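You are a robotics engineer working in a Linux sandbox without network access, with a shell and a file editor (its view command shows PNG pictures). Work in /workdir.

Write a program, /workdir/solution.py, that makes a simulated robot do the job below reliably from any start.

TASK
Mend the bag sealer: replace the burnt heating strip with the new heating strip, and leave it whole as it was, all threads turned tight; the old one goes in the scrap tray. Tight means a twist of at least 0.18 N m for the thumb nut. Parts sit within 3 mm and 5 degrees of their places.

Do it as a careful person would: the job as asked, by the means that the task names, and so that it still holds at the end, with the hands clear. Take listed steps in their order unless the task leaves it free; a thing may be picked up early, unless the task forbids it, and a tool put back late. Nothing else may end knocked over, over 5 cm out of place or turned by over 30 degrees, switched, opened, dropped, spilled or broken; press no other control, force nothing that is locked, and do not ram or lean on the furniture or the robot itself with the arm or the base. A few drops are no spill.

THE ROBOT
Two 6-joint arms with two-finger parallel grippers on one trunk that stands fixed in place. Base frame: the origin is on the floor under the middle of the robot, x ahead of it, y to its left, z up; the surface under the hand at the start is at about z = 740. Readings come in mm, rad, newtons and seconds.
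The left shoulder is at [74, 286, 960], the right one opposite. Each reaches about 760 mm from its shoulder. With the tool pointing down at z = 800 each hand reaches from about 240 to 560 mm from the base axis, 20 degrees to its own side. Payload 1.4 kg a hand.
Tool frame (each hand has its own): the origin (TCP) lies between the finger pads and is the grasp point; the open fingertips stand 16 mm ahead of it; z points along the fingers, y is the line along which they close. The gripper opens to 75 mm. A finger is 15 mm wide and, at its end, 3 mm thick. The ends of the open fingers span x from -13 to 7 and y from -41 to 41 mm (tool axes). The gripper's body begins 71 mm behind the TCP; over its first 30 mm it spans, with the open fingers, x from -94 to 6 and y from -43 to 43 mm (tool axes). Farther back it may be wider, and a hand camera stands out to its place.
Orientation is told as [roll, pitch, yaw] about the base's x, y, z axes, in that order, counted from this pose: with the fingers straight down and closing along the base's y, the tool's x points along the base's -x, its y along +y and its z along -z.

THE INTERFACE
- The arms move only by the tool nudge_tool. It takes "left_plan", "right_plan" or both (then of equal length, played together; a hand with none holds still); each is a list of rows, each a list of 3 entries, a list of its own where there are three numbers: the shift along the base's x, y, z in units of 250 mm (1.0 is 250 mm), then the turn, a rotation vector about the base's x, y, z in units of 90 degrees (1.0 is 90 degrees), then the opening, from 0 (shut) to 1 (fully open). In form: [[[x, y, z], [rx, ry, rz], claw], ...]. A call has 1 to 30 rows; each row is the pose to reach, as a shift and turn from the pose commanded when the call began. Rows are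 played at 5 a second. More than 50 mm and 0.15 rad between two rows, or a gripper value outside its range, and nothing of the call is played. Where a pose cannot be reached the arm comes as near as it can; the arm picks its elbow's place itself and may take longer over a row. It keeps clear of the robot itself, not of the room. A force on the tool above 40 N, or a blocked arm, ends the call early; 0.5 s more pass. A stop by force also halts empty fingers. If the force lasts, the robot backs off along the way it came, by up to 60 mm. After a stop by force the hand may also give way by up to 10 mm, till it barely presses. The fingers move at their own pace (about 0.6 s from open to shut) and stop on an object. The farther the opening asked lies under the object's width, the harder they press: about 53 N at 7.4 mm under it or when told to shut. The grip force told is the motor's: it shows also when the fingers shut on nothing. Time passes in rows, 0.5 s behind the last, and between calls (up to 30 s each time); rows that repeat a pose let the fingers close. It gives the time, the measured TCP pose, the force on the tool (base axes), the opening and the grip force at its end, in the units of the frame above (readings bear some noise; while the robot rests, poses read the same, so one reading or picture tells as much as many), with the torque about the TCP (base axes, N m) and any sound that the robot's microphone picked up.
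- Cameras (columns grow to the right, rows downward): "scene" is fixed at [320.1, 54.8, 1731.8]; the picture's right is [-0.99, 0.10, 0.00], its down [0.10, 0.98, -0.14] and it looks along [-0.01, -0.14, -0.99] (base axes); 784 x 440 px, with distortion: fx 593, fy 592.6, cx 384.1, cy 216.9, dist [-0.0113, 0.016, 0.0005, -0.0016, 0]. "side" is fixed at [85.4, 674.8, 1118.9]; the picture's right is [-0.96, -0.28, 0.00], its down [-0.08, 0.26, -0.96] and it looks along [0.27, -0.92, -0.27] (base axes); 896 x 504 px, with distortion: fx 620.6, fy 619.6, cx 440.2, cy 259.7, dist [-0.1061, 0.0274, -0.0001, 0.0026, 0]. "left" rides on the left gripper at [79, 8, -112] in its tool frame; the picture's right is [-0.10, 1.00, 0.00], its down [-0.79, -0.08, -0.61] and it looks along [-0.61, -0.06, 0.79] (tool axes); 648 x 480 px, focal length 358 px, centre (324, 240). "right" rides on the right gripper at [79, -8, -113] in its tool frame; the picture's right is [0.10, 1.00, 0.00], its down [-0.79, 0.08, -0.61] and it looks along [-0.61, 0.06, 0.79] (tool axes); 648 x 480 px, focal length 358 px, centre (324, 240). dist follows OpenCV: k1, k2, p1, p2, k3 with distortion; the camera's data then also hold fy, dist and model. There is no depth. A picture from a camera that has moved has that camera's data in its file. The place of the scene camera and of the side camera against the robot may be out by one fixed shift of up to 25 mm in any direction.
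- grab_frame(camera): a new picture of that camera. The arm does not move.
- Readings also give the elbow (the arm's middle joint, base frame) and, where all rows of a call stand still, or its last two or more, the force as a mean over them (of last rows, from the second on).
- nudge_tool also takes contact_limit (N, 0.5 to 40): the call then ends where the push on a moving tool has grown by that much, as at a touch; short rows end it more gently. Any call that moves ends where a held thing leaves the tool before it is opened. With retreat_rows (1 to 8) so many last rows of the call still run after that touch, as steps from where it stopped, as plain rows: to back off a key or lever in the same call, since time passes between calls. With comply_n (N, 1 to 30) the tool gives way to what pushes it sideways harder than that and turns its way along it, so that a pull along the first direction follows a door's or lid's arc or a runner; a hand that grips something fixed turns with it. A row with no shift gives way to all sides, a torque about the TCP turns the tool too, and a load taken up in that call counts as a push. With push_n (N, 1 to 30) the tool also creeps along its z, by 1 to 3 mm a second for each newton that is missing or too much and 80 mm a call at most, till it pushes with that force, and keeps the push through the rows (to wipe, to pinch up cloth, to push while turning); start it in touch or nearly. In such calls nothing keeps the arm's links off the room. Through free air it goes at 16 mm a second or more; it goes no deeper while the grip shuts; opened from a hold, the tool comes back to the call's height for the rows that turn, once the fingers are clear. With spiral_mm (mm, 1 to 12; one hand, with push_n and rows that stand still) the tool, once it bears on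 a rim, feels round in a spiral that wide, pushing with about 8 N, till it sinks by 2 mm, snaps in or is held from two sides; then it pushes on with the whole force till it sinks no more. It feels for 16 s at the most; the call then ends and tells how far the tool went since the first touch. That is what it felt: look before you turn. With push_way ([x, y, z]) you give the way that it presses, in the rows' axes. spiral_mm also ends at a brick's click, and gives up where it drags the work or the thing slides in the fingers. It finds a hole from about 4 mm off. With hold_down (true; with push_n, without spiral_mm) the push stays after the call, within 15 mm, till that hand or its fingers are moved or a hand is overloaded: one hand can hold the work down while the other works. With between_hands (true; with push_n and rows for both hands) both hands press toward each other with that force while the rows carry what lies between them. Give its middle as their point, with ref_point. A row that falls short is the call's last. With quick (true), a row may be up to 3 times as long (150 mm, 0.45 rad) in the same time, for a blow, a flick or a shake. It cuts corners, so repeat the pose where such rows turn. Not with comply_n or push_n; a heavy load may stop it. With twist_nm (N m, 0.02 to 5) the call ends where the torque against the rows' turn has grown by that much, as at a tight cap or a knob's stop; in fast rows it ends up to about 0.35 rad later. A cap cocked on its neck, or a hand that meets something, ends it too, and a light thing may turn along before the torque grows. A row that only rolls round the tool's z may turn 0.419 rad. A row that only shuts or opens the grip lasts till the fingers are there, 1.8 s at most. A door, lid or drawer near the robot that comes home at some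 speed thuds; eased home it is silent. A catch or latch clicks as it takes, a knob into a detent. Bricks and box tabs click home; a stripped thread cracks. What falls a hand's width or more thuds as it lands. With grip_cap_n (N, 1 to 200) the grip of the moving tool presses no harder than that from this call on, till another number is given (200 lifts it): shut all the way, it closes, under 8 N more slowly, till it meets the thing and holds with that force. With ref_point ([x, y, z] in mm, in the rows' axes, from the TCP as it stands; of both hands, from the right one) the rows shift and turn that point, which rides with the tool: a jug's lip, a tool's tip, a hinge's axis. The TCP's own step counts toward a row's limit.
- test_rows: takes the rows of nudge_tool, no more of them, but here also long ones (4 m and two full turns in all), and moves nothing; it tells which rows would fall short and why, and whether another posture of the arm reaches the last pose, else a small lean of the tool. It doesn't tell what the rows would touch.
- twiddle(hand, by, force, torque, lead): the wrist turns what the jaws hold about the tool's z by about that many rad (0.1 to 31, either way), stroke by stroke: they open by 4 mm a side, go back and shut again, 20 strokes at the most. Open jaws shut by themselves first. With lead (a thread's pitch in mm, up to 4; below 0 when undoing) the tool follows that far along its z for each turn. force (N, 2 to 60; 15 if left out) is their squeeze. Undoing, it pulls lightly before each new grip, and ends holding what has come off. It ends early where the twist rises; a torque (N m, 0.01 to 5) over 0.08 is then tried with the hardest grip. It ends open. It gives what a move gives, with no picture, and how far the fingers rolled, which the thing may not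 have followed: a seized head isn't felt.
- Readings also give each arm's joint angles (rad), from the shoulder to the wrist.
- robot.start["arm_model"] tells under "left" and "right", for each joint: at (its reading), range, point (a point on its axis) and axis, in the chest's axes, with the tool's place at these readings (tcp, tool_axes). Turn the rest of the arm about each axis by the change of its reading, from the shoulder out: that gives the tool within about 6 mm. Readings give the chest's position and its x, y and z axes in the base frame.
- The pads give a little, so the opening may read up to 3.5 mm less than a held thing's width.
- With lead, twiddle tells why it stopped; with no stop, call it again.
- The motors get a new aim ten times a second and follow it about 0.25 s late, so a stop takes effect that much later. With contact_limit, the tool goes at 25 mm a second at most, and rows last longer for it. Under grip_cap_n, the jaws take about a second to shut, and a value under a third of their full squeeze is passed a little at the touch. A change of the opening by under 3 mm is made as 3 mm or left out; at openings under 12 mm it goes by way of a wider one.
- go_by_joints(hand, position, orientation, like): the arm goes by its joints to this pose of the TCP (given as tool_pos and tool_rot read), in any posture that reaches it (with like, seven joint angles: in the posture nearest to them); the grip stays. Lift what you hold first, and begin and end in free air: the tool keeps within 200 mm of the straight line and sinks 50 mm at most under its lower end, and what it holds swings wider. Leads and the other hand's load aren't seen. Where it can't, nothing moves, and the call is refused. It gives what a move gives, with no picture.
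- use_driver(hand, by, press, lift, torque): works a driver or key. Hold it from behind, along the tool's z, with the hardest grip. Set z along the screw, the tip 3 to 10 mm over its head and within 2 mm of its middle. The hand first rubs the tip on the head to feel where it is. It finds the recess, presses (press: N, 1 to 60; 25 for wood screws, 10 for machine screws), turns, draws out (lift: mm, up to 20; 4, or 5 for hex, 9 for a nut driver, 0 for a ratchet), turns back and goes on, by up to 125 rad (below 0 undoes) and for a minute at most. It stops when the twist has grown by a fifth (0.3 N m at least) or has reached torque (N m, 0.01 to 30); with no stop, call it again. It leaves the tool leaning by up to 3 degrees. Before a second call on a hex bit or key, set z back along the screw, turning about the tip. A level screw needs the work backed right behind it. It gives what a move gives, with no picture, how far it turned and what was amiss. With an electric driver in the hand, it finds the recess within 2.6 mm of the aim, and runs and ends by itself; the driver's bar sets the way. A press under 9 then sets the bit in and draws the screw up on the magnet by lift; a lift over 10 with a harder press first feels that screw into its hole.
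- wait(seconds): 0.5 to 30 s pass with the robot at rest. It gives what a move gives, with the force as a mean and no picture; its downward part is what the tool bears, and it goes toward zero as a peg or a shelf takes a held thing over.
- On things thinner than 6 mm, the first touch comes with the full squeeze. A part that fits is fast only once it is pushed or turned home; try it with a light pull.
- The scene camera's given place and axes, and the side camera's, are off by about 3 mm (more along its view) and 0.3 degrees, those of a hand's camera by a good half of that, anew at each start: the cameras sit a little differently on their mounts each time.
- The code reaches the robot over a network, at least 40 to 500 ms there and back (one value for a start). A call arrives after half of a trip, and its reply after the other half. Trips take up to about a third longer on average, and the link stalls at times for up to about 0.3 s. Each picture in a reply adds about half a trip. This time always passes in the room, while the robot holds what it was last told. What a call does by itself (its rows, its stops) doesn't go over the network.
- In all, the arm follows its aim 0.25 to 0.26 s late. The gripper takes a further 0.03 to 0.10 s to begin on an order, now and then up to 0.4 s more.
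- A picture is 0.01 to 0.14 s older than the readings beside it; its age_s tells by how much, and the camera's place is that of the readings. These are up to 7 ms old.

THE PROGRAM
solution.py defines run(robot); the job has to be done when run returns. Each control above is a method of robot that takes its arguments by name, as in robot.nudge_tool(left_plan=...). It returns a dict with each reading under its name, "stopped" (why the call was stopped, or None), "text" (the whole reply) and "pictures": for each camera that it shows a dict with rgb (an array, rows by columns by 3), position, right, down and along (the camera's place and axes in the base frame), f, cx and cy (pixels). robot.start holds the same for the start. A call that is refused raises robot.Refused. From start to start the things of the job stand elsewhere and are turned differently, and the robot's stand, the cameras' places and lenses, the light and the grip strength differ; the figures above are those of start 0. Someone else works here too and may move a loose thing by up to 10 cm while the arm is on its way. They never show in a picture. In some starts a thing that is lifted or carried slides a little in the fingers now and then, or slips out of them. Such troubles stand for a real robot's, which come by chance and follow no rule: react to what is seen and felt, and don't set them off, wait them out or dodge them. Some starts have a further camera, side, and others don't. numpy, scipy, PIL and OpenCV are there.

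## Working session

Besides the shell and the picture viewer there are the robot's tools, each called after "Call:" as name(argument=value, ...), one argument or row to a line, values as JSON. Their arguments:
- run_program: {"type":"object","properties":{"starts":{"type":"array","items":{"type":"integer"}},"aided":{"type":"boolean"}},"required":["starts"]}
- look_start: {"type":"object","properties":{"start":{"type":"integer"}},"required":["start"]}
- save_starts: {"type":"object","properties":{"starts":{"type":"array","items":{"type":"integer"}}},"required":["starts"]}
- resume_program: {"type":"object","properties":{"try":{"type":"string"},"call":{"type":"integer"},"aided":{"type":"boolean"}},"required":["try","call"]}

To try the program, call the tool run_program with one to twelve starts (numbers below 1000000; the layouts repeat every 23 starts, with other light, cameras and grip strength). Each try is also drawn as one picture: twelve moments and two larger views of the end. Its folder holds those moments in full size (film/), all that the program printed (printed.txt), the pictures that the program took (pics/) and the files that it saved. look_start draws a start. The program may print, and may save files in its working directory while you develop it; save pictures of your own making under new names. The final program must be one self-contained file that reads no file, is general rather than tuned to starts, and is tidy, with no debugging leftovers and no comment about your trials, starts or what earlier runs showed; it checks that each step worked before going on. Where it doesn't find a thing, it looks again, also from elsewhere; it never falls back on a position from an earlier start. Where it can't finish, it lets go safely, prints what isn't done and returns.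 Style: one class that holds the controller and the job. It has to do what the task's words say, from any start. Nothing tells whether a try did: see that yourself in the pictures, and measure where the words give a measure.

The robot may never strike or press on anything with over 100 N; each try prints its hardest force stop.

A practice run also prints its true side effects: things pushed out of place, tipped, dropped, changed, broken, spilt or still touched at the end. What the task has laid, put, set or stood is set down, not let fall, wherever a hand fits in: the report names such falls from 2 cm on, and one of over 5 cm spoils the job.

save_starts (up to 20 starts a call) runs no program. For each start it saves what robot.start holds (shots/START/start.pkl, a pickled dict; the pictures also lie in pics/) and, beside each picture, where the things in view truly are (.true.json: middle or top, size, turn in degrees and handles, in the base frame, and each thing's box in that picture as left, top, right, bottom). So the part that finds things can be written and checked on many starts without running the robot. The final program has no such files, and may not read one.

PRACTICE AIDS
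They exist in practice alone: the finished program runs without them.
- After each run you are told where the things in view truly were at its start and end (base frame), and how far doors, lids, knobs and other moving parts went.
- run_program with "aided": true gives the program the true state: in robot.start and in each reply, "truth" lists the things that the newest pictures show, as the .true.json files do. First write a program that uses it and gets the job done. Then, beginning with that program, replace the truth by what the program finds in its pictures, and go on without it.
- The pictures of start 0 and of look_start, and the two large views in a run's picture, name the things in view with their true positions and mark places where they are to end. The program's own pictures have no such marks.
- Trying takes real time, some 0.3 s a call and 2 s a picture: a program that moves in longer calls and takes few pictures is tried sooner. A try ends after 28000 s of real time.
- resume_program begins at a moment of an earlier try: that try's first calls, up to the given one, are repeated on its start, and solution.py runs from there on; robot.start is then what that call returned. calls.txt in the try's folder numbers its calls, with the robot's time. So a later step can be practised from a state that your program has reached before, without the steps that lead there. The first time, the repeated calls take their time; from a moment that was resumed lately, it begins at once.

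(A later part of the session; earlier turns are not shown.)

```bash
cd /workdir && cat src/b_arm.py && sed -n 1,400p src/c_job.py
```

```text
# ---------------------------------------------------------------- the arms

SIDE = {"left": 1, "right": -1}
OTHER = {"left": "right", "right": "left"}
TIP = np.array([2.0, 0.0, 16.0])          # the middle between the fingertips, in the tool frame
DOWN = np.diag([-1.0, 1.0, -1.0])
BODY = [(np.eye(4), (-200, -600, 600), (160, 600, 839))] + [
    (frame((60, 300 * side, 0)), (-50, -60, 0), (70, 60, 1020)) for side in (1, -1)]


def hand_pose(tip, yaw, lean=0.0, tilt=0.0):
    """The tool with its fingertips at a point; they lean away from the camera and tilt sideways (degrees)."""
    axes = turn([0, 0, yaw]) @ turn([tilt * DEG, 0, 0]) @ turn([0, -lean * DEG, 0]) @ DOWN
    return frame(tip, axes) @ frame(-TIP)


def raised(pose, height):
    return frame(height * UP) @ pose


def step_to(start, goal):
    """The shift and the turn, along and about the base's axes, from one pose to another."""
    return np.r_[goal[:3, 3] - start[:3, 3], turn_of(goal[:3, :3] @ start[:3, :3].T)]


def stepped(pose, step):
    return frame(pose[:3, 3] + step[:3], turn(step[3:]) @ pose[:3, :3])


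def between(start, goal, pace=35.0):
    """Poses on the straight way from one pose to another."""
    step = step_to(start, goal)
    count = max(1, int(np.ceil(max(np.linalg.norm(step[:3]) / pace, np.linalg.norm(step[3:]) / 0.13))))
    return [stepped(start, step * i / count) for i in range(1, count + 1)]


def linkage(hand, pose):
    """The arm at a tool pose: a point on each joint's axis, the axes, and about how many mm it keeps off its limits."""
    x, z = pose[:3, 0], pose[:3, 2]
    base, wrist = np.array([60.0, 300 * SIDE[hand], 960]), at(pose, (-43.8, 0, -166.4))
    out, across, _ = turn([0, 0, np.arctan2(*(wrist - base)[1::-1])]).T
    pitch = np.arctan2(z @ out, z[2]) % (2 * np.pi)
    shoulder, crook = base + 20 * out, wrist - 74 * (np.sin(pitch) * out + np.cos(pitch) * UP)
    stretch = np.linalg.norm(crook - shoulder)
    knee = np.arccos(np.clip((stretch ** 2 - 264 ** 2 - 252.2 ** 2) / (2 * 264 * 252.2), -1, 1))
    upper = (np.arctan2((crook - shoulder) @ out, crook[2] - 960)
             - np.arctan2(252.2 * np.sin(knee), 264 + 252.2 * np.cos(knee)))
    elbow = shoulder + 264 * (np.sin(upper) * out + np.cos(upper) * UP)
    sway = np.cos(pitch) * out - np.sin(pitch) * UP
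    roll = np.arctan2(-sway @ pose[:3, 1], sway @ x)
    ease = min(503 - stretch, 200 * min(2.7 - knee, 1.46 - abs(pitch - upper - knee - 0.24), np.arccos(abs(z @ across)) - 0.15, 1.97 - abs(roll)))
    return np.array([base, shoulder, elbow, crook, wrist, wrist]), np.array([UP, across, across, across, sway, z]), ease


def bend(hand, pose, offsets):
    """What takes a pose as the motors read it to the true one, when the joints are off by these angles."""
    points, axes, _ = linkage(hand, pose)
    whole = np.eye(4)
    for point, axis, angle in zip(points, axes, offsets):
        swing = turn(axis * angle)
        whole = whole @ frame(point - swing @ point, swing)
    return whole


def arm_balls(hand, pose, opening):
    """Balls (x, y, z, radius) that fill the hand and the arm."""
    finger = np.array([(2, -2, 10, 5), (0, 4, -12, 9), (-25, 2, -14, 7), (0, 12, -32, 11), (-48, 5, -32, 9),
                       (0, 21, -52, 13), (-45, 14, -55, 13), (-84, 6, -55, 12)], float) + (0, opening / 2, 0, 0)
    half = np.vstack([finger, (0, 31, -80, 18), (-84, 31, -80, 18)])
    balls = np.vstack([half, half * (1, -1, 1, 1), (79, 0, -112, 34), (35, 0, -112, 15), (-44, 0, -110, 40)])
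    balls[:, :3] = at(pose, balls[:, :3])
    (_, _, elbow, crook, wrist, _), axes, _ = linkage(hand, pose)
    links = [wrist, wrist - 45 * axes[4], crook - 25 * axes[4]] + [crook + (elbow - crook) * k for k in (0, 0.25, 0.5, 0.75)]
    return np.vstack([balls, np.column_stack([links, np.full(len(links), 42.0)])])


def gap(balls, blocks):
    """The least distance between balls and blocks (pose, low corner, high corner); one for each set of balls."""
    least = np.inf
    for pose, low, high in blocks:
        local = at(inv(pose), balls[..., :3])
        out = np.maximum(low - local, local - high)
        apart = np.linalg.norm(np.maximum(out, 0), axis=-1) + np.minimum(out.max(-1), 0) - balls[..., 3]
        least = np.minimum(least, apart.min(-1))
    return least


# ---------------------------------------------------------------- the job

def part(title, pattern, model, half, depth, seat, catch, grips):
    """What is known of a part.

    half: half its length and width; depth: its height; seat: its place on the sealer;
    catch: how high over its seat it is when a stud begins to enter it.
    """
    is_round, radius = half[0] == half[1], max(half[1], depth / 2)
    xs = np.linspace(radius - half[0], half[0] - radius, 1 if radius == half[0] else 12)
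    return SimpleNamespace(
        title=title, model=model, pattern=pattern, round=is_round, half=half, depth=depth, seat=frame(seat),
        catch=catch, grips=grips, opening=37 if half[1] > 12 else min(2 * half[1] + 11, 32),
        hole=np.array([0 if is_round else -STUD_X, 0, -depth / 2]), balls=np.array([(x, 0, -depth / 2, radius) for x in xs]),
        hull=box((-half[0], half[0]), (-half[1], half[1]), (-depth, 0)))


def bar_grips(depth):
    """Ways to hold a bar near its hole at -x, the best first. Only level ones can set it on the studs."""
    ways = [(lean, 0) for lean in (0, 10, -10, 20, 30)] + [(0, side * tilt) for tilt in (10, 15, 20, 24, 28) for side in (1, -1)]
    return [hand_pose((35 - STUD_X, 0, 2 - depth + 0.12 * abs(tilt)), 0, lean, tilt) for lean, tilt in ways]


def attitudes(thing, material, colour):
    """The ways in which a part may lie, each described like a part: upright, on its side and on its back."""
    (a, b), c = thing.half, thing.depth / 2
    side, back = ((c, b), drum(0, a, (-c, c))[:, ::-1]), ((a, b), drum(0, a, (-c, c)))
    if not thing.round:
        side, back = ((a, c), box((-a, a), (-c, c), (-b, b))), ((a, b), box((-a, a), (-b, b), (-c, c)))
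    ways = [thing]
    for half, corners in (side, back):
        depth = np.ptp(corners[:, 2])
        grips = [hand_pose((0, 0, -depth / 2), 0, lean) @ frame((0, 0, 4)) for lean in (-10, 25, -30, 40, 10)]
        ways.append(part(thing.title, slab(material, *half, 10, thing.pattern.cell), contour_model(corners - depth / 2 * UP, colour),
                         half, depth, (0, 0, 0), 0, grips if thing.round else bar_grips(min(depth, 14))))
    return ways


def hinged(hole, tilt, yaw):
    """The turn of a part about its hole that lifts its far end and swings it sideways."""
    return frame(hole, turn([0, 0, yaw]) @ turn([0, -tilt, 0])) @ frame(-hole)


def sloped(point, yaw, slope):
    """The pose of a part whose x rises at that angle."""
    return flat(point, yaw) @ frame(axes=turn([0, -slope, 0]))


def is_tilted(tool):
    return abs(tool[2, 1]) > 7 * DEG


def lead(angle):
    return PITCH * angle / (2 * np.pi)


NUT_GRIPS = [hand_pose((-1, 0, 5 * np.sin(lean * DEG) - 10.5), 0, lean) for lean in (15, 10, 20, 25, 5, 30, 0, 35)]
PARTS = dict(
    old=part("burnt strip", PATTERNS["old"], old_strip_model, (118, 7), 9, (0, 0, 9), 21, bar_grips(9)),
    new=part("new strip", PATTERNS["new"], new_strip_model, (118, 7), 9, (0, 0, 9), 21, bar_grips(9)),
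    cover=part("strip cover", PATTERNS["cover"], cover_model, (123, 12), 11, (0, 0, 12), 12.5, bar_grips(11)),
    rear=part("rear nut", PATTERNS["nut"], nut_model, (13, 13), 14, (-STUD_X, 0, 26), 9.5, NUT_GRIPS),
    front=part("front nut", PATTERNS["nut"], nut_model, (13, 13), 14, (STUD_X, 0, 26), 9.5, NUT_GRIPS))
ATTITUDES = {name: attitudes(PARTS[name], *looks) for name, looks in dict(
    old=("burnt", DARK), new=("cream", CREAM), cover=("steel", ANY), rear=("dark", DARK), front=("dark", DARK)).items()}
NUTS = ("front", "rear")
HOME = {"left": hand_pose((230, 400, 975), 0.4), "right": hand_pose((235, -340, 975), 0)}
HOVER, OVER_STUDS = 28.0, 42.0
BACK = frame((0, 0, -50))    # a tool pose drawn back from what it holds
SINK = 12.0                  # how far a hole is sent down over the top of its stud
TIGHT = 0.33                 # N m; well over the twist asked, since friction blurs the reading
TRAYS = ("spares", "scrap")
TRAY_WALLS = [((-160, y - 2, -4), (160, y + 2, 12)) for y in (-53, 53)] + [((x - 2, -55, -4), (x + 2, 55, 12)) for x in (-158, 158)]


class Setback(Exception):
    """A step went wrong and can be tried again."""


class Mender:
    """The controller and the job."""

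    def __init__(self, robot):
        self.robot, self.state = robot, robot.start
        self.opening = dict(left=75.0, right=75.0)
        self.sent = {hand: self.reading(hand) for hand in SIDE}    # the reading that the last command stands for
        self.camera = {hand: inv(self.reading(hand)) @ make_view(robot.start["pictures"][hand]).pose for hand in SIDE}
        self.mount = {hand: np.zeros(3) for hand in SIDE}    # how far each hand's camera sits from its given place
        self.correction = np.eye(4)                          # from the scene camera's given place to its true one
        self.anchor = None                                   # the sealer's pose when that was last worked out
        # Each arm's joint offsets, then the sealer's x, y and yaw, with their covariance.
        self.belief = np.zeros(15)
        self.doubt = np.diag(np.r_[np.tile([1.2, 1.5, 1.8, 2.5, 1.5, 3.0], 2) * DEG, 0, 0, 0] ** 2)
        self.parts = dict(PARTS)                             # each part in its present attitude
        self.lying = {}                                      # poses of the trays and of the loose parts
        self.fitted = {"old": 0.0, "cover": 0.0, "rear": 0.0, "front": 0.0}    # each one's height over its seat
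        self.tight = set()                                   # the nuts that have been put back and tightened
        self.held = None
        self.stray = None                                    # a part that has slipped and lies where it fell
        self.last = {}                                       # where each loose part was last seen or held
        self.searched = []                                   # where a close look didn't find the fallen part
        self.reserved = {}                                   # spots kept free for bars that are still on the sealer
        self.overviews = []
        self.surveyed = False
        self.tries = 0                                       # how often the present step has gone wrong

    # ------------------------------------------------------------ where the hands and the things are

    def reading(self, hand):
        return frame(self.state[f"{hand}_tool_pos"], Rotation.from_euler("xyz", self.state[f"{hand}_tool_rot"]).as_matrix() @ DOWN)

    def bent(self, hand, reading, belief=None):
        first = 0 if hand == "left" else 6
        return bend(hand, reading, (self.belief if belief is None else belief)[first:first + 6])

    def tool(self, hand):
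        reading = self.reading(hand)
        return self.bent(hand, reading) @ reading

    def aim(self, hand):
        return self.bent(hand, self.sent[hand]) @ self.sent[hand]

    def as_read(self, hand, pose):
        return inv(self.bent(hand, inv(self.bent(hand, pose)) @ pose)) @ pose

    def sealer(self, belief=None):
        x, y, yaw = (self.belief if belief is None else belief)[12:]
        return flat((x, y, TABLE + RAIL), yaw)

    def place_of(self, name):
        return raised(self.sealer() @ self.parts[name].seat, self.fitted[name]) if name in self.fitted else self.lying[name]

    def sealer_blocks(self):
        sealer = self.sealer()
        return [(sealer, (-188, -43, -RAIL), (132, 43, -2)), (sealer, (-110, 0, -65), (60, 54, -25)),
                (sealer, (-194, -32, 0), (-152, 32, 50)),
                (sealer @ frame((-172, 0, 37), turn([0, 40 * DEG, 0])), (-340, -26, -24), (0, 26, 26))]

    def blocks(self, but=(), studs=False):
        """What stands in the way, the table first, apart from the parts named."""
        parts = [name for name in [*self.fitted, *self.lying] if name in PARTS and name not in but]
        return ([(np.eye(4), (0, -900, 0), (1000, 900, TABLE - 2))] + self.sealer_blocks()
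                + [(self.place_of(name), self.parts[name].hull[0], self.parts[name].hull[-1]) for name in parts]
                + [(self.lying[tray], low, high) for tray in TRAYS if tray in self.lying for low, high in TRAY_WALLS]
                + [(self.sealer(), (x - 3, -3, 0), (x + 3, 3, STUD_TOP)) for x in (-STUD_X, STUD_X) if studs])

    def room(self, hand, pose, opening, blocks):
        """How far the arm keeps from the things at a pose; below 0 also where it can't get."""
        ease = linkage(hand, pose)[2]
        if ease < -25:
            return ease
        reading = self.as_read(hand, pose)
        ease = min(linkage(hand, reading)[2], gap(arm_balls(hand, reading, opening)[:-5], BODY))
        return ease if ease < 0 else gap(arm_balls(hand, pose, opening), blocks)

    # ------------------------------------------------------------ moving

    def play(self, hand, poses, openings=None, touching=False, **options):
        """Take a hand through poses, five a second. Returns why the robot stopped, if it did.

        What the hand falls short in free air is made up for from the next move on: wholly after a
        long move, where it is sag, and in part after a short one, where it is mostly friction.
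        """
        openings = np.broadcast_to(self.opening[hand] if openings is None else openings, len(poses))
        self.opening[hand] = float(openings[-1])
        for first in range(0, len(poses), 22):
            sent, aims = self.sent[hand], [self.as_read(hand, pose) for pose in poses[first:first + 22]]
            steps = [step_to(sent, aim) for aim in aims]
            rows = [[(step[:3] / 250).tolist(), (step[3:] / (90 * DEG)).tolist(), float(opening) / 75]
                    for step, opening in zip(steps, openings[first:])]
            try:
                self.state = self.robot.nudge_tool(**{f"{hand}_plan": rows}, **options)
            except self.robot.Refused as refusal:
                raise Setback(f"the {hand} arm refused a move: {refusal}") from refusal
            share = np.r_[np.full(3, min(1, 0.4 + np.linalg.norm(steps[-1][:3]) / 120)), 1, 1, 1]
            share = 1 if self.state["stopped"] else 0 if touching else share
            self.sent[hand] = stepped(aims[-1], share * step_to(aims[-1], self.reading(hand)))
            if self.state["stopped"]:
                break
        self.check_grip()
        return self.state["stopped"]

    def check_grip(self):
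        if self.held and self.state[f"{self.held.hand}_grip_width"] < 2 * self.parts[self.held.name].half[1] - 6.5:
            self.last[self.held.name] = self.tool(self.held.hand) @ self.held.pose
            self.stray, self.held = self.held.name, None
            self.lying.pop(self.stray, None)
            raise Setback(f"the {self.parts[self.stray].title} slipped out of the fingers")

    def go(self, hand, pose, opening=None, step=35.0, **options):
        return self.play(hand, between(self.aim(hand), pose, step) + [pose], opening, **options)

    def off(self, hand, pose):
        """From the fingertips to where they would be at a pose."""
        return at(pose, TIP) - at(self.tool(hand), TIP)

    def settle(self, hand, pose, within, opening=None, step=12.0):
        for _ in range(4):
            self.go(hand, pose, opening, step)
            if np.linalg.norm(self.off(hand, pose)[:2]) < within:
                break

    def set_fingers(self, hand, opening):
        self.play(hand, [self.aim(hand)] * 3, opening, True)

    def rise(self, hand, height, step):
        """Raise a hand from where it is; close to the robot's body, also away from that."""
        tool = self.tool(hand)
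        self.go(hand, frame((0.5 * height * (tool[0, 3] < 205), 0, height)) @ tool, step=step)

    def aloft(self, hand, pose):
        """The pose lifted over the sealer, and drawn in as far as the arm needs for that."""
        pose = raised(pose, max(0, TABLE + RAIL + 70 - at(pose, TIP)[2]))
        inward = np.array([60, 300 * SIDE[hand], pose[2, 3]]) - pose[:3, 3]
        ways = [frame(inward * k / np.linalg.norm(inward)) @ pose for k in range(0, 120, 10)]
        return next((way for way in ways if linkage(hand, self.as_read(hand, way))[2] > 0), pose)

    def route(self, hand, start, goal, opening, held):
        """The shortest way through free air that has room, else the roomiest one, as poses; or None."""
        blocks = self.blocks([held.name] if held else [], True)

        def room(pose):
            least = self.room(hand, pose, opening, blocks)
            if held:
                balls = self.parts[held.name].balls.copy()
                balls[:, :3] = at(pose @ held.pose, balls[:, :3])
                least = min(least, gap(balls, blocks + BODY) + 4)
            return least

        def wanted(pose):
            """The hand strays by a centimetre on its way, but hardly when it goes straight up or down."""
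            return min(22, *(there + 0.6 * np.linalg.norm(step_to(end, pose) * (1, 1, 0, 60, 60, 60)) for end, there in ends))

        up, over, ends = self.aloft(hand, start), self.aloft(hand, goal), [(end, room(end) - 2) for end in (start, goal)]
        inward = flat((60, 300 * SIDE[hand], 0), -0.4 * SIDE[hand]) @ frame((-60, -300 * SIDE[hand], 0))
        hubs = [hand_pose((x, y, 930), yaw) for x, y in ((310, 150 * SIDE[hand]), (300, 300 * SIDE[hand]), (330, 0), self.belief[12:14])
                for yaw in (-0.5 * SIDE[hand], yaw_of(goal) + np.pi, yaw_of(start) + np.pi)] + [inward @ up, inward @ over]
        best = (-np.inf, None)
        for stops in [[goal], [up, goal], [over, goal], [up, over, goal]] + [[up, hub, over, goal] for hub in hubs]:
            legs = list(zip([start] + stops, stops))
            rooms = np.array([(room(pose), wanted(pose)) for leg in legs for pose in between(*leg, 15)])
            spare = (rooms[:, 0] - rooms[:, 1]).min()
            if rooms[:, 0].min() > min(0, ends[0][1]) and spare > best[0] + 1:
                best = spare, [pose for leg in legs for pose in between(*leg) + [leg[1]]]
            if best[0] >= 0:
                break
        return best[1]

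    def travel(self, hand, goal, opening=None, alone=True):
        """Take a hand to a pose through free air; alone, once the other one is out of the way."""
        other = OTHER[hand]
        if alone and np.linalg.norm(self.off(other, HOME[other])) > 30:
            self.travel(other, HOME[other], alone=False)
        if opening and opening < self.opening[hand] - 10:
            self.set_fingers(hand, opening)
        held = self.held if self.held and self.held.hand == hand else None
        width = 2 * self.parts[held.name].half[1] if held else max(self.opening[hand], opening or 0)
        poses = self.route(hand, self.aim(hand), goal, width, held)
        if not poses:
            raise Setback(f"no free way for the {hand} hand")
        if self.play(hand, poses, opening) or np.linalg.norm(self.off(hand, goal)) > 20:
            raise Setback(f"the {hand} arm was stopped on its way")

    def lower(self, hand, pose):
        """Go down to a pose, pressing with a few newtons at most. Returns how far above it the hand came to rest."""
        extra = 0
        for _ in range(3):
            self.go(hand, raised(pose, -extra), step=4.0, touching=True, contact_limit=15)
            above = -self.off(hand, pose)[2]
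            if above < 1.8 or extra >= 8:
                break
            extra = min(8, extra + above)
        return above

    # ------------------------------------------------------------ seeing

    def look(self, hand):
        view = make_view(self.robot.grab_frame(camera=hand)["pictures"][hand])
        view.hand, view.reading = hand, view.pose @ inv(self.camera[hand])
        self.aim_view(view)
        view.blind |= shade(view, [at(view.tool, hull) for hull in finger_hulls(self.state[f"{hand}_grip_width"])], 3)
        return view

    def aim_view(self, view):
        view.tool = self.bent(view.hand, view.reading) @ view.reading
        view.pose = view.tool @ frame(self.mount[view.hand]) @ self.camera[view.hand]

    def find_mount(self, hand):
        """Measure how the hand's camera sits, by where it sees the open fingertips."""
        view = make_view(self.robot.grab_frame(camera=hand)["pictures"][hand])
        view.pose = self.camera[hand]
        found = locate(view, finger_model(self.state[f"{hand}_grip_width"]), np.eye(4), (2, 2, 2, 0.01, 0.01, 0.01), span=4)
        if found.share > 0.3:
            self.mount[hand] = -found.pose[:3, 3]

    def sealer_edges(self):
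        bar = next((name for name in ("cover", "new", "old") if name in self.fitted), None)
        return sealer_model(bar, {end: 26 + self.fitted[name] if name in self.fitted else None
                                  for end, name in ((-1, "rear"), (1, "front"))}, "old" in self.fitted)

    def see_sealer(self, view, span=8):
        """Find the sealer in a hand's view and learn the arm's offsets from it. Returns its pose as that view has it."""
        guess, hand = self.sealer(), view.hand
        about = np.array([np.clip(at(inv(guess), view.tool[:3, 3])[0], -STUD_X, STUD_X), 0, 0])
        few_edges = "cover" in self.fitted and "old" not in self.fitted
        spread = (15, 15, 0.5, 0.2, 0.2, 4) if few_edges else (15, 15, 6, 3, 3, 4)
        found = locate(view, self.sealer_edges(), guess, spread, about, span, min(span // 5, 8))
        if found.share < 0.6:
            if span < 30:
                return self.see_sealer(view, 32)
            raise Setback("the sealer isn't where it was")
        as_read = inv(self.bent(hand, view.reading)) @ found.pose

        def miss(belief):
            seen = self.bent(hand, view.reading, belief) @ as_read
            return twist(frame(-about) @ inv(self.sealer(belief)) @ seen @ frame(about))

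        now = miss(self.belief)
        slopes = np.column_stack([(miss(self.belief + 1e-5 * e) - now) / 1e-5 for e in np.eye(15)])
        noise = found.doubt + np.diag(np.r_[0.6, 0.6, 0.8, np.full(3, 0.25 * DEG)] ** 2)
        self.doubt += np.diag(np.r_[np.full(12, 0.03 * DEG), 0.2, 0.2, 0.05 * DEG] ** 2)
        if now @ np.linalg.solve(slopes @ self.doubt @ slopes.T + noise, now) > 30:
            self.doubt[12:, 12:] += np.diag([20, 20, 5 * DEG]) ** 2
        gain = self.doubt @ slopes.T @ np.linalg.inv(slopes @ self.doubt @ slopes.T + noise)
        self.belief -= gain @ now
        self.doubt -= gain @ slopes @ self.doubt
        self.aim_view(view)
        return self.bent(hand, view.reading) @ as_read

    def match_part(self, view, name, guess, span):
        """Fit a part that lies near the guess, by the end that is under the hand.

        A fallen one may lie aslant. The bare outline of a toppled one tells little of its
        distance, so it is kept at the height and slope of the guess.
        """
        thing = self.parts[name]
        about = (min(0, 28 - thing.half[0]), 0, 0)
        spin, swing = (0.01, 0) if thing.round else (5, span // 4) if about[0] else (90, 3 * span)
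        slack = (8, 10, 5) if name == self.stray else (2.5, 0.6, 0.6)
        found = locate(view, thing.model, guess, (15, 15, *slack, spin), about, span, swing)
        if thing is not PARTS[name]:
            pose, eye = guess @ flat((0, 0, 0), yaw_of(found.pose) - yaw_of(guess)), view.pose[:3, 3]
            ray, offset = at(found.pose, about) - eye, at(pose, about) - eye
            found.pose = frame(ray * offset[2] / ray[2] - offset) @ pose
        return found

    def see_part(self, view, name, guess):
        for span in (8, 30):
            found = self.match_part(view, name, guess, span)
            if found.share > 0.6:
                return found.pose
        raise Setback(f"the {self.parts[name].title} isn't where it was")

    def see_held(self, view):
        """Measure how the part sits in the fingers, and hide it from what else is sought in the view.

        It is taken to sit about as it was grasped, unless a pose further from that fits clearly better.
        Tells whether it was found.
        """
        held, thing = self.held, self.parts[self.held.name]
        guess, about = view.tool @ held.grasped, at(inv(held.grasped), TIP)
        priors = ([(1.5, 0.6, 1, 1, 1.5, 0.01), (6, 0.8, 5, 2, 15, 0.01)] if thing.round else
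                  [(3, 0.5, 1.5, 1.5, 1.2, 0.3), (15, 0.6, 4, 2, 10, 0.6)])
        found, slid = (locate(view, thing.model, guess, spread, about, 2 * spread[0]) for spread in priors)
        if slid.share > max(found.share + 0.1, 0.55):
            found, held.grasped = slid, inv(view.tool) @ slid.pose
        if found.share > 0.45:
            held.pose = inv(view.tool) @ found.pose
        view.blind |= shade(view, [at(view.tool @ held.pose, drum(0, 13, (-14, 0)) if thing.round else thing.hull)])
        return found.share > 0.45

    def look_at(self, end, height=45, swing=0, inward=0):
        """A view of the sealer's front or rear end, by the hand on that side."""
        hand, nut = "left" if end == "front" else "right", at(self.sealer(), self.parts[end].seat[:3, 3])
        yaw = np.arctan2(nut[1] - 300 * SIDE[hand], nut[0] - 60)
        for back in range(inward, 200, 10):
            way = hand_pose(nut + height * UP - back * turn([0, 0, yaw])[:, 0], yaw - swing * DEG * SIDE[hand], 15)
            if self.room(hand, way, 75, self.blocks()) > 15:
                self.travel(hand, way, 75)
                return self.look(hand)
        raise Setback(f"the sealer's {end} end is out of reach")

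    def go_home(self):
        for hand in SIDE:
            if np.linalg.norm(self.off(hand, HOME[hand])) > 30:
                self.travel(hand, HOME[hand], alone=False)

    def look_down(self):
        """The scene camera's view, with the arms and what they hold marked as hidden."""
        view = make_view(self.robot.grab_frame(camera="scene")["pictures"]["scene"])
        view.pose = self.correction @ view.pose
        for hand in SIDE:
            view.blind |= shade(view, [ball[:3] + box(*[(-ball[3], ball[3])] * 3) for ball in arm_balls(hand, self.tool(hand), 75)])
        if self.held:
            view.blind |= shade(view, [at(self.tool(self.held.hand) @ self.held.pose, self.parts[self.held.name].hull)])
        return view

    def other_views(self, moving):
```

```bash
cd /workdir && sed -n 400,780p src/c_job.py
```

```text
    def other_views(self, moving):
        """Further views of the table: the scene camera's again and, if they may move, the hands' from above it."""
        yield self.look_down()
        for hand in SIDE if moving else ():
            for x, y in ((270, 420), (290, 250), (290, 80), (430, 250), (430, 80), (400, -80)):
                station = hand_pose((x, y * SIDE[hand], 930), np.arctan2((y - 300) * SIDE[hand], x - 60), 20)
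                if self.room(hand, station, 75, self.blocks()) > 25:
                    self.travel(hand, station, 75)
                    yield self.look(hand)

    def spot_sealer(self, view):
        """The sealer's pose in a view of the table, or None."""
        for place in search(view, PATTERNS["sealer"], TABLE + RAIL, (450, -100), (200, 280), np.arange(0, 360, 4) * DEG):
            found = locate(view, self.sealer_edges(), place, (10, 10, 12, 0.3, 0.3, 3), span=10, swing=3)
            if found.share > 0.4:
                return found.pose
        return None

    def spot_tray(self, view, name):
        """A tray's pose in a view of the table, or None."""
        places = search(view, PATTERNS[name], TABLE + 12, (370, 0), (230, 420), np.arange(0, 180, 2) * DEG)
        return raised(places[0], -8) if places else None

    def tray_moved(self, name):
        """Whether a tray's colour shows beside the place where it was."""
        tray = self.lying[name]
        places, maps, seen = top_view(self.look_down(), TABLE + 10, tray[:2, 3], 300, 5)
        beyond = (abs(at(inv(tray), places)[..., :2]) - (160, 55)).max(-1)
        return (maps[PATTERNS[name].zones[0][0]] * seen)[(beyond > 12) & (beyond < 110)].sum() * 5 ** 2 > 1000

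    def floor_at(self, point):
        """The height of what a loose part lies on there."""
        trays = [self.lying[name] for name in TRAYS if name in self.lying]
        return TABLE + 4 * any(np.all(abs(at(inv(tray), point)[:2]) < (160, 55)) for tray in trays)

    def rest(self, name, pose):
        """How a loose part comes to lie at about that pose, on whatever is under it."""
        thing = self.parts[name]
        xs = np.linspace(-1, 1, 61) * (1 if thing.round else thing.half[0])
        points = at(pose, np.outer(xs, (1, 0, 0)))
        tops = np.full(len(xs), self.floor_at(pose[:3, 3]))
        for block, low, high in self.blocks([name]):
            local = at(inv(block), points)[:, :2]
            under = np.all((local > low[:2]) & (local < high[:2]), axis=1) & (block[2, 2] > 0.99)
            tops[under] = np.maximum(tops[under], block[2, 3] + high[2])
        slope = 0 if thing.round else min(np.linspace(-0.6, 0.6, 121), key=lambda slope: (tops - slope * xs).max())
        return sloped((*pose[:2, 3], (tops - slope * xs).max()), yaw_of(pose), np.arctan(slope)) @ frame(thing.depth * UP)

    def spot_part(self, view, name):
        """A loose part's pose in a view of the table, or None; of several like it, the one nearest to where it was.

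        One that has fallen may also lean on the sealer or lie on it, and needn't be upright.
        """
        fallen = name == self.stray
        others = [at(self.place_of(other), thing.hull) for other, thing in self.parts.items()
                  if other in self.lying or other in self.fitted and thing.round] + self.searched * fallen
        body = [at(pose, box(*zip(low, high))) for pose, low, high in self.sealer_blocks()]
        candidates = []
        for thing, height in product(ATTITUDES[name], (2, RAIL / 2, RAIL + 5)) if fallen else [(self.parts[name], 2)]:
            self.parts[name] = thing
            hidden = shade(view, others + body[0 if height == 2 else 2:], 0)
            open_view = SimpleNamespace(**{**vars(view), "blind": view.blind | hidden})
            for place in search(open_view, thing.pattern, TABLE + height + thing.depth, (370, -30), (220, 430),
                                [0] if thing.round else np.arange(0, 180, max(2, 200 // thing.half[0])) * DEG):
                guess = self.rest(name, place)
                if abs(guess[2, 3] - place[2, 3]) < 25:
                    found = locate(open_view, thing.model, guess, (5, 5, 0.5, 0.1, 0.1, 2), span=6, swing=0 if thing.round else 2)
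                    share = found.share * min(1, 2.5 * found.visible)
                    if share > (0.6 if thing.round else 0.55 - 0.05 * min(self.tries, 4)):
                        distance = np.linalg.norm((found.pose - self.last.get(name, found.pose))[:2, 3])
                        candidates.append((share + 0.3 * (thing is PARTS[name]) - 0.12 * np.log(10 + distance), thing, found.pose))
        _, self.parts[name], pose = max(candidates, default=(0, thing, None), key=lambda entry: entry[0])
        return pose

    def seek(self, title, spot, moving=True):
        """A thing's pose, from the first view in which that function spots it."""
        for view in chain(self.overviews, self.other_views(moving)):
            pose = spot(view)
            if pose is not None:
                return pose
        self.searched = []
        raise Setback(f"the {title} isn't to be seen")

    def look_over(self):
        """With both hands out of the way, take each camera's view of the table. Returns the sealer's pose there."""
        self.go_home()
        self.overviews = [self.look_down()] + [self.look(hand) for hand in SIDE]
        return self.seek("sealer", self.spot_sealer, False)

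    def find_sealer(self):
        """Find the sealer, and by it the scene camera's place. Where it is new, close looks tell how the arms are off."""
        seen, ends = self.look_over(), box((-STUD_X, STUD_X), (0,), (0,))
        if self.anchor is None or abs(at(seen, ends) - at(self.anchor, ends))[:, :2].max() > 6:
            self.belief[12:] = *seen[:2, 3], yaw_of(seen)
            self.doubt[12:, 12:] += np.diag([25, 25, DEG]) ** 2
            for end in NUTS:
                self.see_sealer(self.look_at(end, 70, 15 * (self.tries % 3), 30 + 10 * (self.tries % 4)), 60)
                self.see_sealer(self.look_at(end, 45, 35 - 10 * (self.tries % 4)), 32)
            seen = self.look_over()
        self.anchor = self.sealer()
        change = self.anchor @ inv(level(seen, (0, 0, 0)))
        self.correction, self.overviews[0].pose = change @ self.correction, change @ self.overviews[0].pose

    def find_things(self):
        """Find the sealer, the trays and the loose parts anew."""
        self.find_sealer()
        for name in TRAYS:
            self.lying[name] = self.seek(f"{name} tray", lambda view: self.spot_tray(view, name))
        for name in sorted(PARTS.keys() - self.fitted.keys(), key=lambda name: (name == self.stray, name)):
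            if name in self.lying:
                self.last[name] = self.lying.pop(name)
            self.lying[name] = self.seek(self.parts[name].title, lambda view: self.spot_part(view, name))
        if self.stray in NUTS and np.linalg.norm((inv(self.sealer() @ self.parts[self.stray].seat) @ self.lying[self.stray])[:3, 3]) < 9:
            del self.lying[self.stray]
            self.fitted[self.stray], self.stray = THREAD, None

    def survey(self):
        """Find the things, and learn how the cameras and the arms are off."""
        for hand in SIDE:
            self.play(hand, between(self.tool(hand), HOME[hand]) + [HOME[hand]], 75)
            self.find_mount(hand)
        self.find_things()
        self.surveyed = True

    # ------------------------------------------------------------ planning

    def hover(self, name, pose):
        """How high a part has to be over that pose to be carried freely."""
        return OVER_STUDS if pose[2, 3] > TABLE + RAIL and not self.parts[name].round else HOVER

    def room_at_part(self, hand, name, pose, grip, opening):
        """The room that a hand has around a part and above it, the table apart."""
        blocks = self.blocks(PARTS if pose[2, 3] > TABLE + RAIL else [name], name == self.stray)[1:]
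        room = self.room(hand, pose @ grip, opening, blocks)
        return room if room < 0 else min(room, self.room(hand, raised(pose @ grip, self.hover(name, pose)), opening, blocks))

    def way_to_hold(self, hand, name, pose, grip, margin=1.5):
        """Of the equal turns of a part at that pose, a roomy one in which the hand can hold it with that grip, or None."""
        ways, best = [pose @ flat((0, 0, 0), np.pi * k) for k in (0, 1)], None
        if self.parts[name].round:
            yaw = np.arctan2(pose[1, 3] - 300 * SIDE[hand], pose[0, 3] - 60)
            ways = [flat(pose[:3, 3], yaw + k * DEG) for k in (0, 25, -25, 50, -50, 75, -75)]
        for way in ways:
            room = self.room_at_part(hand, name, way, grip, self.parts[name].opening)
            if room > margin:
                best, margin = way, room
                if room > 12:
                    break
        return best

    def holds(self, name, poses, grips):
        """Each (hand, grip, pose) by which a part can be held at one of the poses."""
        first = self.tries // 2 % len(grips)
        for grip in grips[first:] + grips[:first]:
            for hand in ("right", "left"):
                way = next((way for way in (self.way_to_hold(hand, name, pose, grip) for pose in poses) if way is not None), None)
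                if way is not None:
                    yield SimpleNamespace(hand=hand, grip=grip, pose=way)

    def free_spots(self, name, near):
        """Places on the table or in the spares tray where a part can lie with room around it, the nearest first."""
        thing = self.parts[name]
        tops = [top_view(view, TABLE, (390, -65), (240, 540), 5) for view in self.overviews]
        places = tops[0][0]
        bare = np.any([(maps["table"] + maps["green"] > 0.5) & seen for _, maps, seen in tops], axis=0) & (places[..., 0] < 565)
        clear = cv2.distanceTransform(cv2.morphologyEx(bare.astype(np.uint8), cv2.MORPH_CLOSE, np.ones((3, 3), np.uint8)), cv2.DIST_L2, 3) * 5
        yaws = [0] if thing.round else yaw_of(self.sealer()) + np.arange(-90, 90, 15) * DEG
        points = places[::3, ::3][clear[::3, ::3] > 20] + thing.depth * UP
        poses = np.repeat([flat((0, 0, 0), yaw) for yaw in yaws], len(points), axis=0)
        poses[:, :3, 3] = np.tile(points, (len(yaws), 1))
        balls = np.tile(thing.balls, (len(poses), 1, 1))
        balls[..., :3] = thing.balls[:, :3] @ poses[:, :3, :3].transpose(0, 2, 1) + poses[:, None, :3, 3]
        cells = (balls[..., 1::-1] - places[0, 0, 1::-1]) / 5
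        taken = {other: pose for other, pose in self.reserved.items() if other in self.fitted} | self.lying
        barred = [(self.sealer(), (-460, -300, -RAIL), (-150, 50, 0)), (self.lying["scrap"], (-160, -55, -4), (160, 55, 12))] + [
            (pose, self.parts[other].hull[0] - 10, self.parts[other].hull[-1] + 10) for other, pose in taken.items() if other in PARTS and other != name]
        free = np.minimum(gap(balls, self.blocks([name])[1:] + barred + BODY), sample(clear, cells).min(1) - thing.half[1])
        cost = (np.linalg.norm(poses[:, :2, 3] - near[:2, 3], axis=1) + 4 * np.maximum(0, poses[:, 0, 3] - 480)
                - 5 * np.minimum(free, 35) - 60 * abs(poses[:, :3, 0] @ near[:3, 0]))
        return (raised(poses[i], self.floor_at(poses[i, :3, 3]) - TABLE) for i in np.argsort(cost) if free[i] > 12)

    def can_carry(self, name, take, pose):
        """Whether there is a free way from above where a part is taken to above that pose."""
        start, held = raised(take.pose @ take.grip, self.hover(name, take.pose)), SimpleNamespace(name=name, pose=inv(take.grip))
        return bool(self.route(take.hand, start, raised(pose @ take.grip, HOVER), 24, held))

    def way_to_park(self, name, takes, then=None):
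        """A free spot and the one of the ways to take the part that can put it there.

        then: ways to hold it, one of which must be able to take it from that spot.
        """
        def within_reach(spot, hold):
            return all(self.way_to_hold(hold.hand, name, frame(shift) @ spot, hold.grip) is not None
                       for shift in box((-6, 6), (-6, 6), (0,)))

        for margin, take in product((9, 1.5), takes):
            for spot in self.free_spots(name, take.pose):
                way = self.way_to_hold(take.hand, name, spot, take.grip, margin)
                if (way is not None and self.room(take.hand, raised(way @ take.grip, 60), 32, self.blocks()) > 20
                        and any(within_reach(spot, hold) for hold in then or [take]) and self.can_carry(name, take, way)):
                    return take, way
        raise Setback(f"no place to put the {self.parts[name].title} down")

    def ways_to_goal(self, name):
        """The ways to hold a part where it is to end: the burnt strip in the scrap tray, the others on the sealer."""
        if name in NUTS:
            return [self.plan_turning(name)]
        if name == "old":
            spots = [self.lying["scrap"] @ flat((x, y, self.parts[name].depth), yaw * DEG)
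                     for x, y, yaw in ((0, 0, 0), (0, 20, 0), (0, -20, 0), (0, 0, 10), (0, 0, -10), (20, 20, 0), (20, -20, 0), (-20, 20, 0), (-20, -20, 0))]
            return list(self.holds(name, spots, self.parts[name].grips[:5]))
        return list(self.holds(name, [self.sealer() @ self.parts[name].seat], self.parts[name].grips[:3]))

    def way_to_take(self, name, ends):
        """The first of the given ways to hold a part that can take it from where it is, and its pose then; or None."""
        ways = ((end, self.way_to_hold(end.hand, name, self.place_of(name), end.grip)) for end in ends)
        return next(((end, way) for end, way in ways if way is not None), None)

    def way_to_move(self, name, then):
        return self.way_to_park(name, self.holds(name, [self.place_of(name)], self.parts[name].grips), then)

    def reserve_spots(self):
        """Keep spots for the cover and, if it has to change hands, the burnt strip: few places suit them."""
        self.reserved = {}
        for name in ("old", "cover"):
            if name in self.fitted and (name == "cover" or not self.way_to_take(name, self.ways_to_goal(name))):
                with suppress(Setback):
                    self.reserved[name] = self.way_to_move(name, self.ways_to_goal(name))[1]

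    def plan_turning(self, name):
        """The hand, the grip and the range of yaws with which a nut is best turned on its stud."""
        seat, blocks, best = self.sealer() @ self.parts[name].seat, self.blocks(PARTS), None
        for hand in SIDE:
            ahead = np.arctan2(seat[1, 3] - 300 * SIDE[hand], seat[0, 3] - 60)
            for rank, grip in enumerate(NUT_GRIPS):
                def fits(yaw, heights):
                    return all(self.room(hand, raised(flat(seat[:3, 3], yaw) @ grip, height), 37, blocks) > 6 for height in heights)

                if not fits(ahead, (0, HOVER + THREAD)):
                    continue
                low, high = (ahead + side * 5 * DEG * next(k for k in range(17) if k == 16 or not fits(ahead + side * (k + 1) * 5 * DEG, (2, 10 + 5 * side)))
                             for side in (-1, 1))
                score = min(high - low, 2.4) - 0.1 * rank - 0.05 * np.hypot(*(seat[:2, 3] - (60, 300 * SIDE[hand]))) / 100
                if high - low > 0.6 and (not best or score > best.score):
                    spare = max(0, high - low - 2.4) / 2
                    best = SimpleNamespace(hand=hand, grip=grip, low=low + spare, high=high - spare, score=score,
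                                           pose=flat(seat[:3, 3], ahead))
        if not best:
            raise Setback(f"no hand can turn the {self.parts[name].title}")
        return best

    # ------------------------------------------------------------ taking and putting

    def opening_for(self, name, hand, pose, grip):
        """The widest opening that has room around a part. On the sealer it is one that can't take hold of the rail."""
        thing = self.parts[name]
        widest = thing.opening if is_tilted(pose @ grip) else 32 if pose[2, 3] > TABLE + RAIL and name not in NUTS else 75
        rooms = {wide: self.room_at_part(hand, name, pose, grip, wide) for wide in thing.opening + np.array([12, 6, 0]) if wide <= widest}
        return next(wide for wide, room in rooms.items() if room > min(9, rooms[thing.opening]) - 0.5)

    def approach(self, name, take):
        """Bring the open fingers around a part, looking first. Returns the part's pose as the hand has it."""
        thing, hand, pose = self.parts[name], take.hand, take.pose
        for _ in range(3):
            opening = self.opening_for(name, hand, pose, take.grip)
            self.travel(hand, raised(pose @ take.grip, HOVER), opening)
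            view = self.look(hand)
            if name in self.fitted:
                seen = raised(self.see_sealer(view) @ thing.seat, self.fitted[name])
            else:
                self.last[name] = self.lying.pop(name)
                seen = self.see_part(view, name, pose)
            turned = 0 if thing.round else wrap(2 * (yaw_of(seen) - yaw_of(pose))) / 2
            slope = 0 if thing.round or abs(seen[2, 0]) < 2.5 * DEG else np.arcsin(seen[2, 0])
            before, pose = pose, sloped(seen[:3, 3], yaw_of(pose) + turned, slope)
            if name not in self.fitted:
                self.lying[name] = pose
            if np.linalg.norm(at(pose @ take.grip, TIP) - at(before @ take.grip, TIP)) < 7 and abs(turned) < 4 * DEG:
                break
        if not thing.round:
            tip = at(pose @ take.grip, TIP)
            pose = raised(pose, at(inv(pose), tip)[2] - at(inv(seen), tip)[2])
        self.settle(hand, raised(pose @ take.grip, thing.depth + 5), 1.8, opening)
        if self.lower(hand, pose @ take.grip) > 3:
            raise Setback(f"the fingers don't get around the {thing.title}")
        return pose

    def shut_on(self, thing, hand):
        """Shut the fingers, and tell whether they have stopped at a part's width."""
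        self.set_fingers(hand, 0)
        return -5 < self.state[f"{hand}_grip_width"] - 2 * thing.half[1] < 2.5

    def grasp(self, name, hand, pose):
        """Shut the fingers on a part that lies between them at that pose.

        A tilted hand stands on its lower finger, and has to sink as they shut.
        """
        if is_tilted(self.aim(hand)):
            for _ in range(4):
                self.play(hand, [raised(self.aim(hand), -1)] * 2, self.opening[hand] - 3, True)
        if not self.shut_on(self.parts[name], hand):
            raise Setback(f"the fingers missed the {self.parts[name].title}")
        self.hold(name, hand, pose)

    def hold(self, name, hand, pose):
        """Note that the shut fingers hold a part that was at that pose, and have drawn it to their middle."""
        held = inv(self.tool(hand)) @ pose
        if not self.parts[name].round:
            held = frame((0, 0, 0), turn([0, 0, wrap(np.pi - yaw_of(held))])) @ held
        held[1, 3] -= at(held, at(inv(held), TIP) * (0 if self.parts[name].round else (1, 0, 1)))[1]
        self.held = SimpleNamespace(name=name, hand=hand, pose=held, grasped=held)
        if name == self.stray and self.is_fit(name):
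            self.stray, self.searched = None, []

    def lift(self):
        """Lift the held part clear of where it lay."""
        hand, name = self.held.hand, self.held.name
        self.lying[name] = self.place_of(name)
        self.fitted.pop(name, None)
        self.rise(hand, self.hover(name, self.lying[name]), 4.0)
        del self.lying[name]

    def put(self, pose, tray=None):
        """Set the held part down at a pose; in a tray, only if that is still there."""
        hand, name = self.held.hand, self.held.name
        self.travel(hand, raised(pose @ inv(self.held.pose), HOVER))
        if tray and self.tray_moved(tray):
            raise Setback(f"the {tray} tray has moved")
        if self.parts[name] is PARTS[name]:
            self.see_held(self.look(hand))
        goal = pose @ inv(self.held.pose)
        self.go(hand, raised(goal, 14), step=12.0)
        if self.lower(hand, raised(goal, -1)) > (7 if self.parts[name].round else 13) + 2 * self.tries:
            raise Setback(f"something is under the {self.parts[name].title}")
        self.lying[name] = pose
        self.let_go(hand, self.parts[name].opening)

    def let_go(self, hand, opening):
        """Ease the hand, open it and raise it."""
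        self.held = None
        self.play(hand, [self.tool(hand)] * 2, None, True)
        self.set_fingers(hand, opening)
        self.rise(hand, HOVER, 10.0)

    def fetch(self, name, ends):
        """Take a part in one of the given ways to hold it at its goal; if need be, by way of a free spot.

        Returns that way.
        """
        if ends and not self.way_to_take(name, ends):
            self.park(name, ends)
        if not self.way_to_take(name, ends):
            raise Setback(f"no hand can bring the {self.parts[name].title} to its place")
        end, way = self.way_to_take(name, ends)
        self.grasp(name, end.hand, self.approach(name, SimpleNamespace(hand=end.hand, grip=end.grip, pose=way)))
        self.lift()
        return end

    def park(self, name, then):
        """Move a part to a free spot from which one of those ways to hold it can take it."""
        take, spot = self.way_to_move(name, then)
        self.grasp(name, take.hand, self.approach(name, take))
        self.lift()
        self.put(spot)

    # ------------------------------------------------------------ a fallen part

    def is_fit(self, name):
        """Whether a part can go to its place the way it lies; the burnt strip may lie either way up."""
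        return self.parts[name] is PARTS[name] or name == "old"

    def examine(self, name):
        """Look at the fallen part from close by, to tell just where and in which attitude it lies.

        Returns the way in which a nut's top faces, which its brass insert tells.
        """
        stand = next(self.holds(name, [raised(self.lying[name], 20)], self.parts[name].grips), None)
        if stand:
            self.travel(stand.hand, raised(stand.pose @ stand.grip, HOVER), self.parts[name].opening + 12)
            view, fits = self.look(stand.hand), []
            for thing in ATTITUDES[name]:
```

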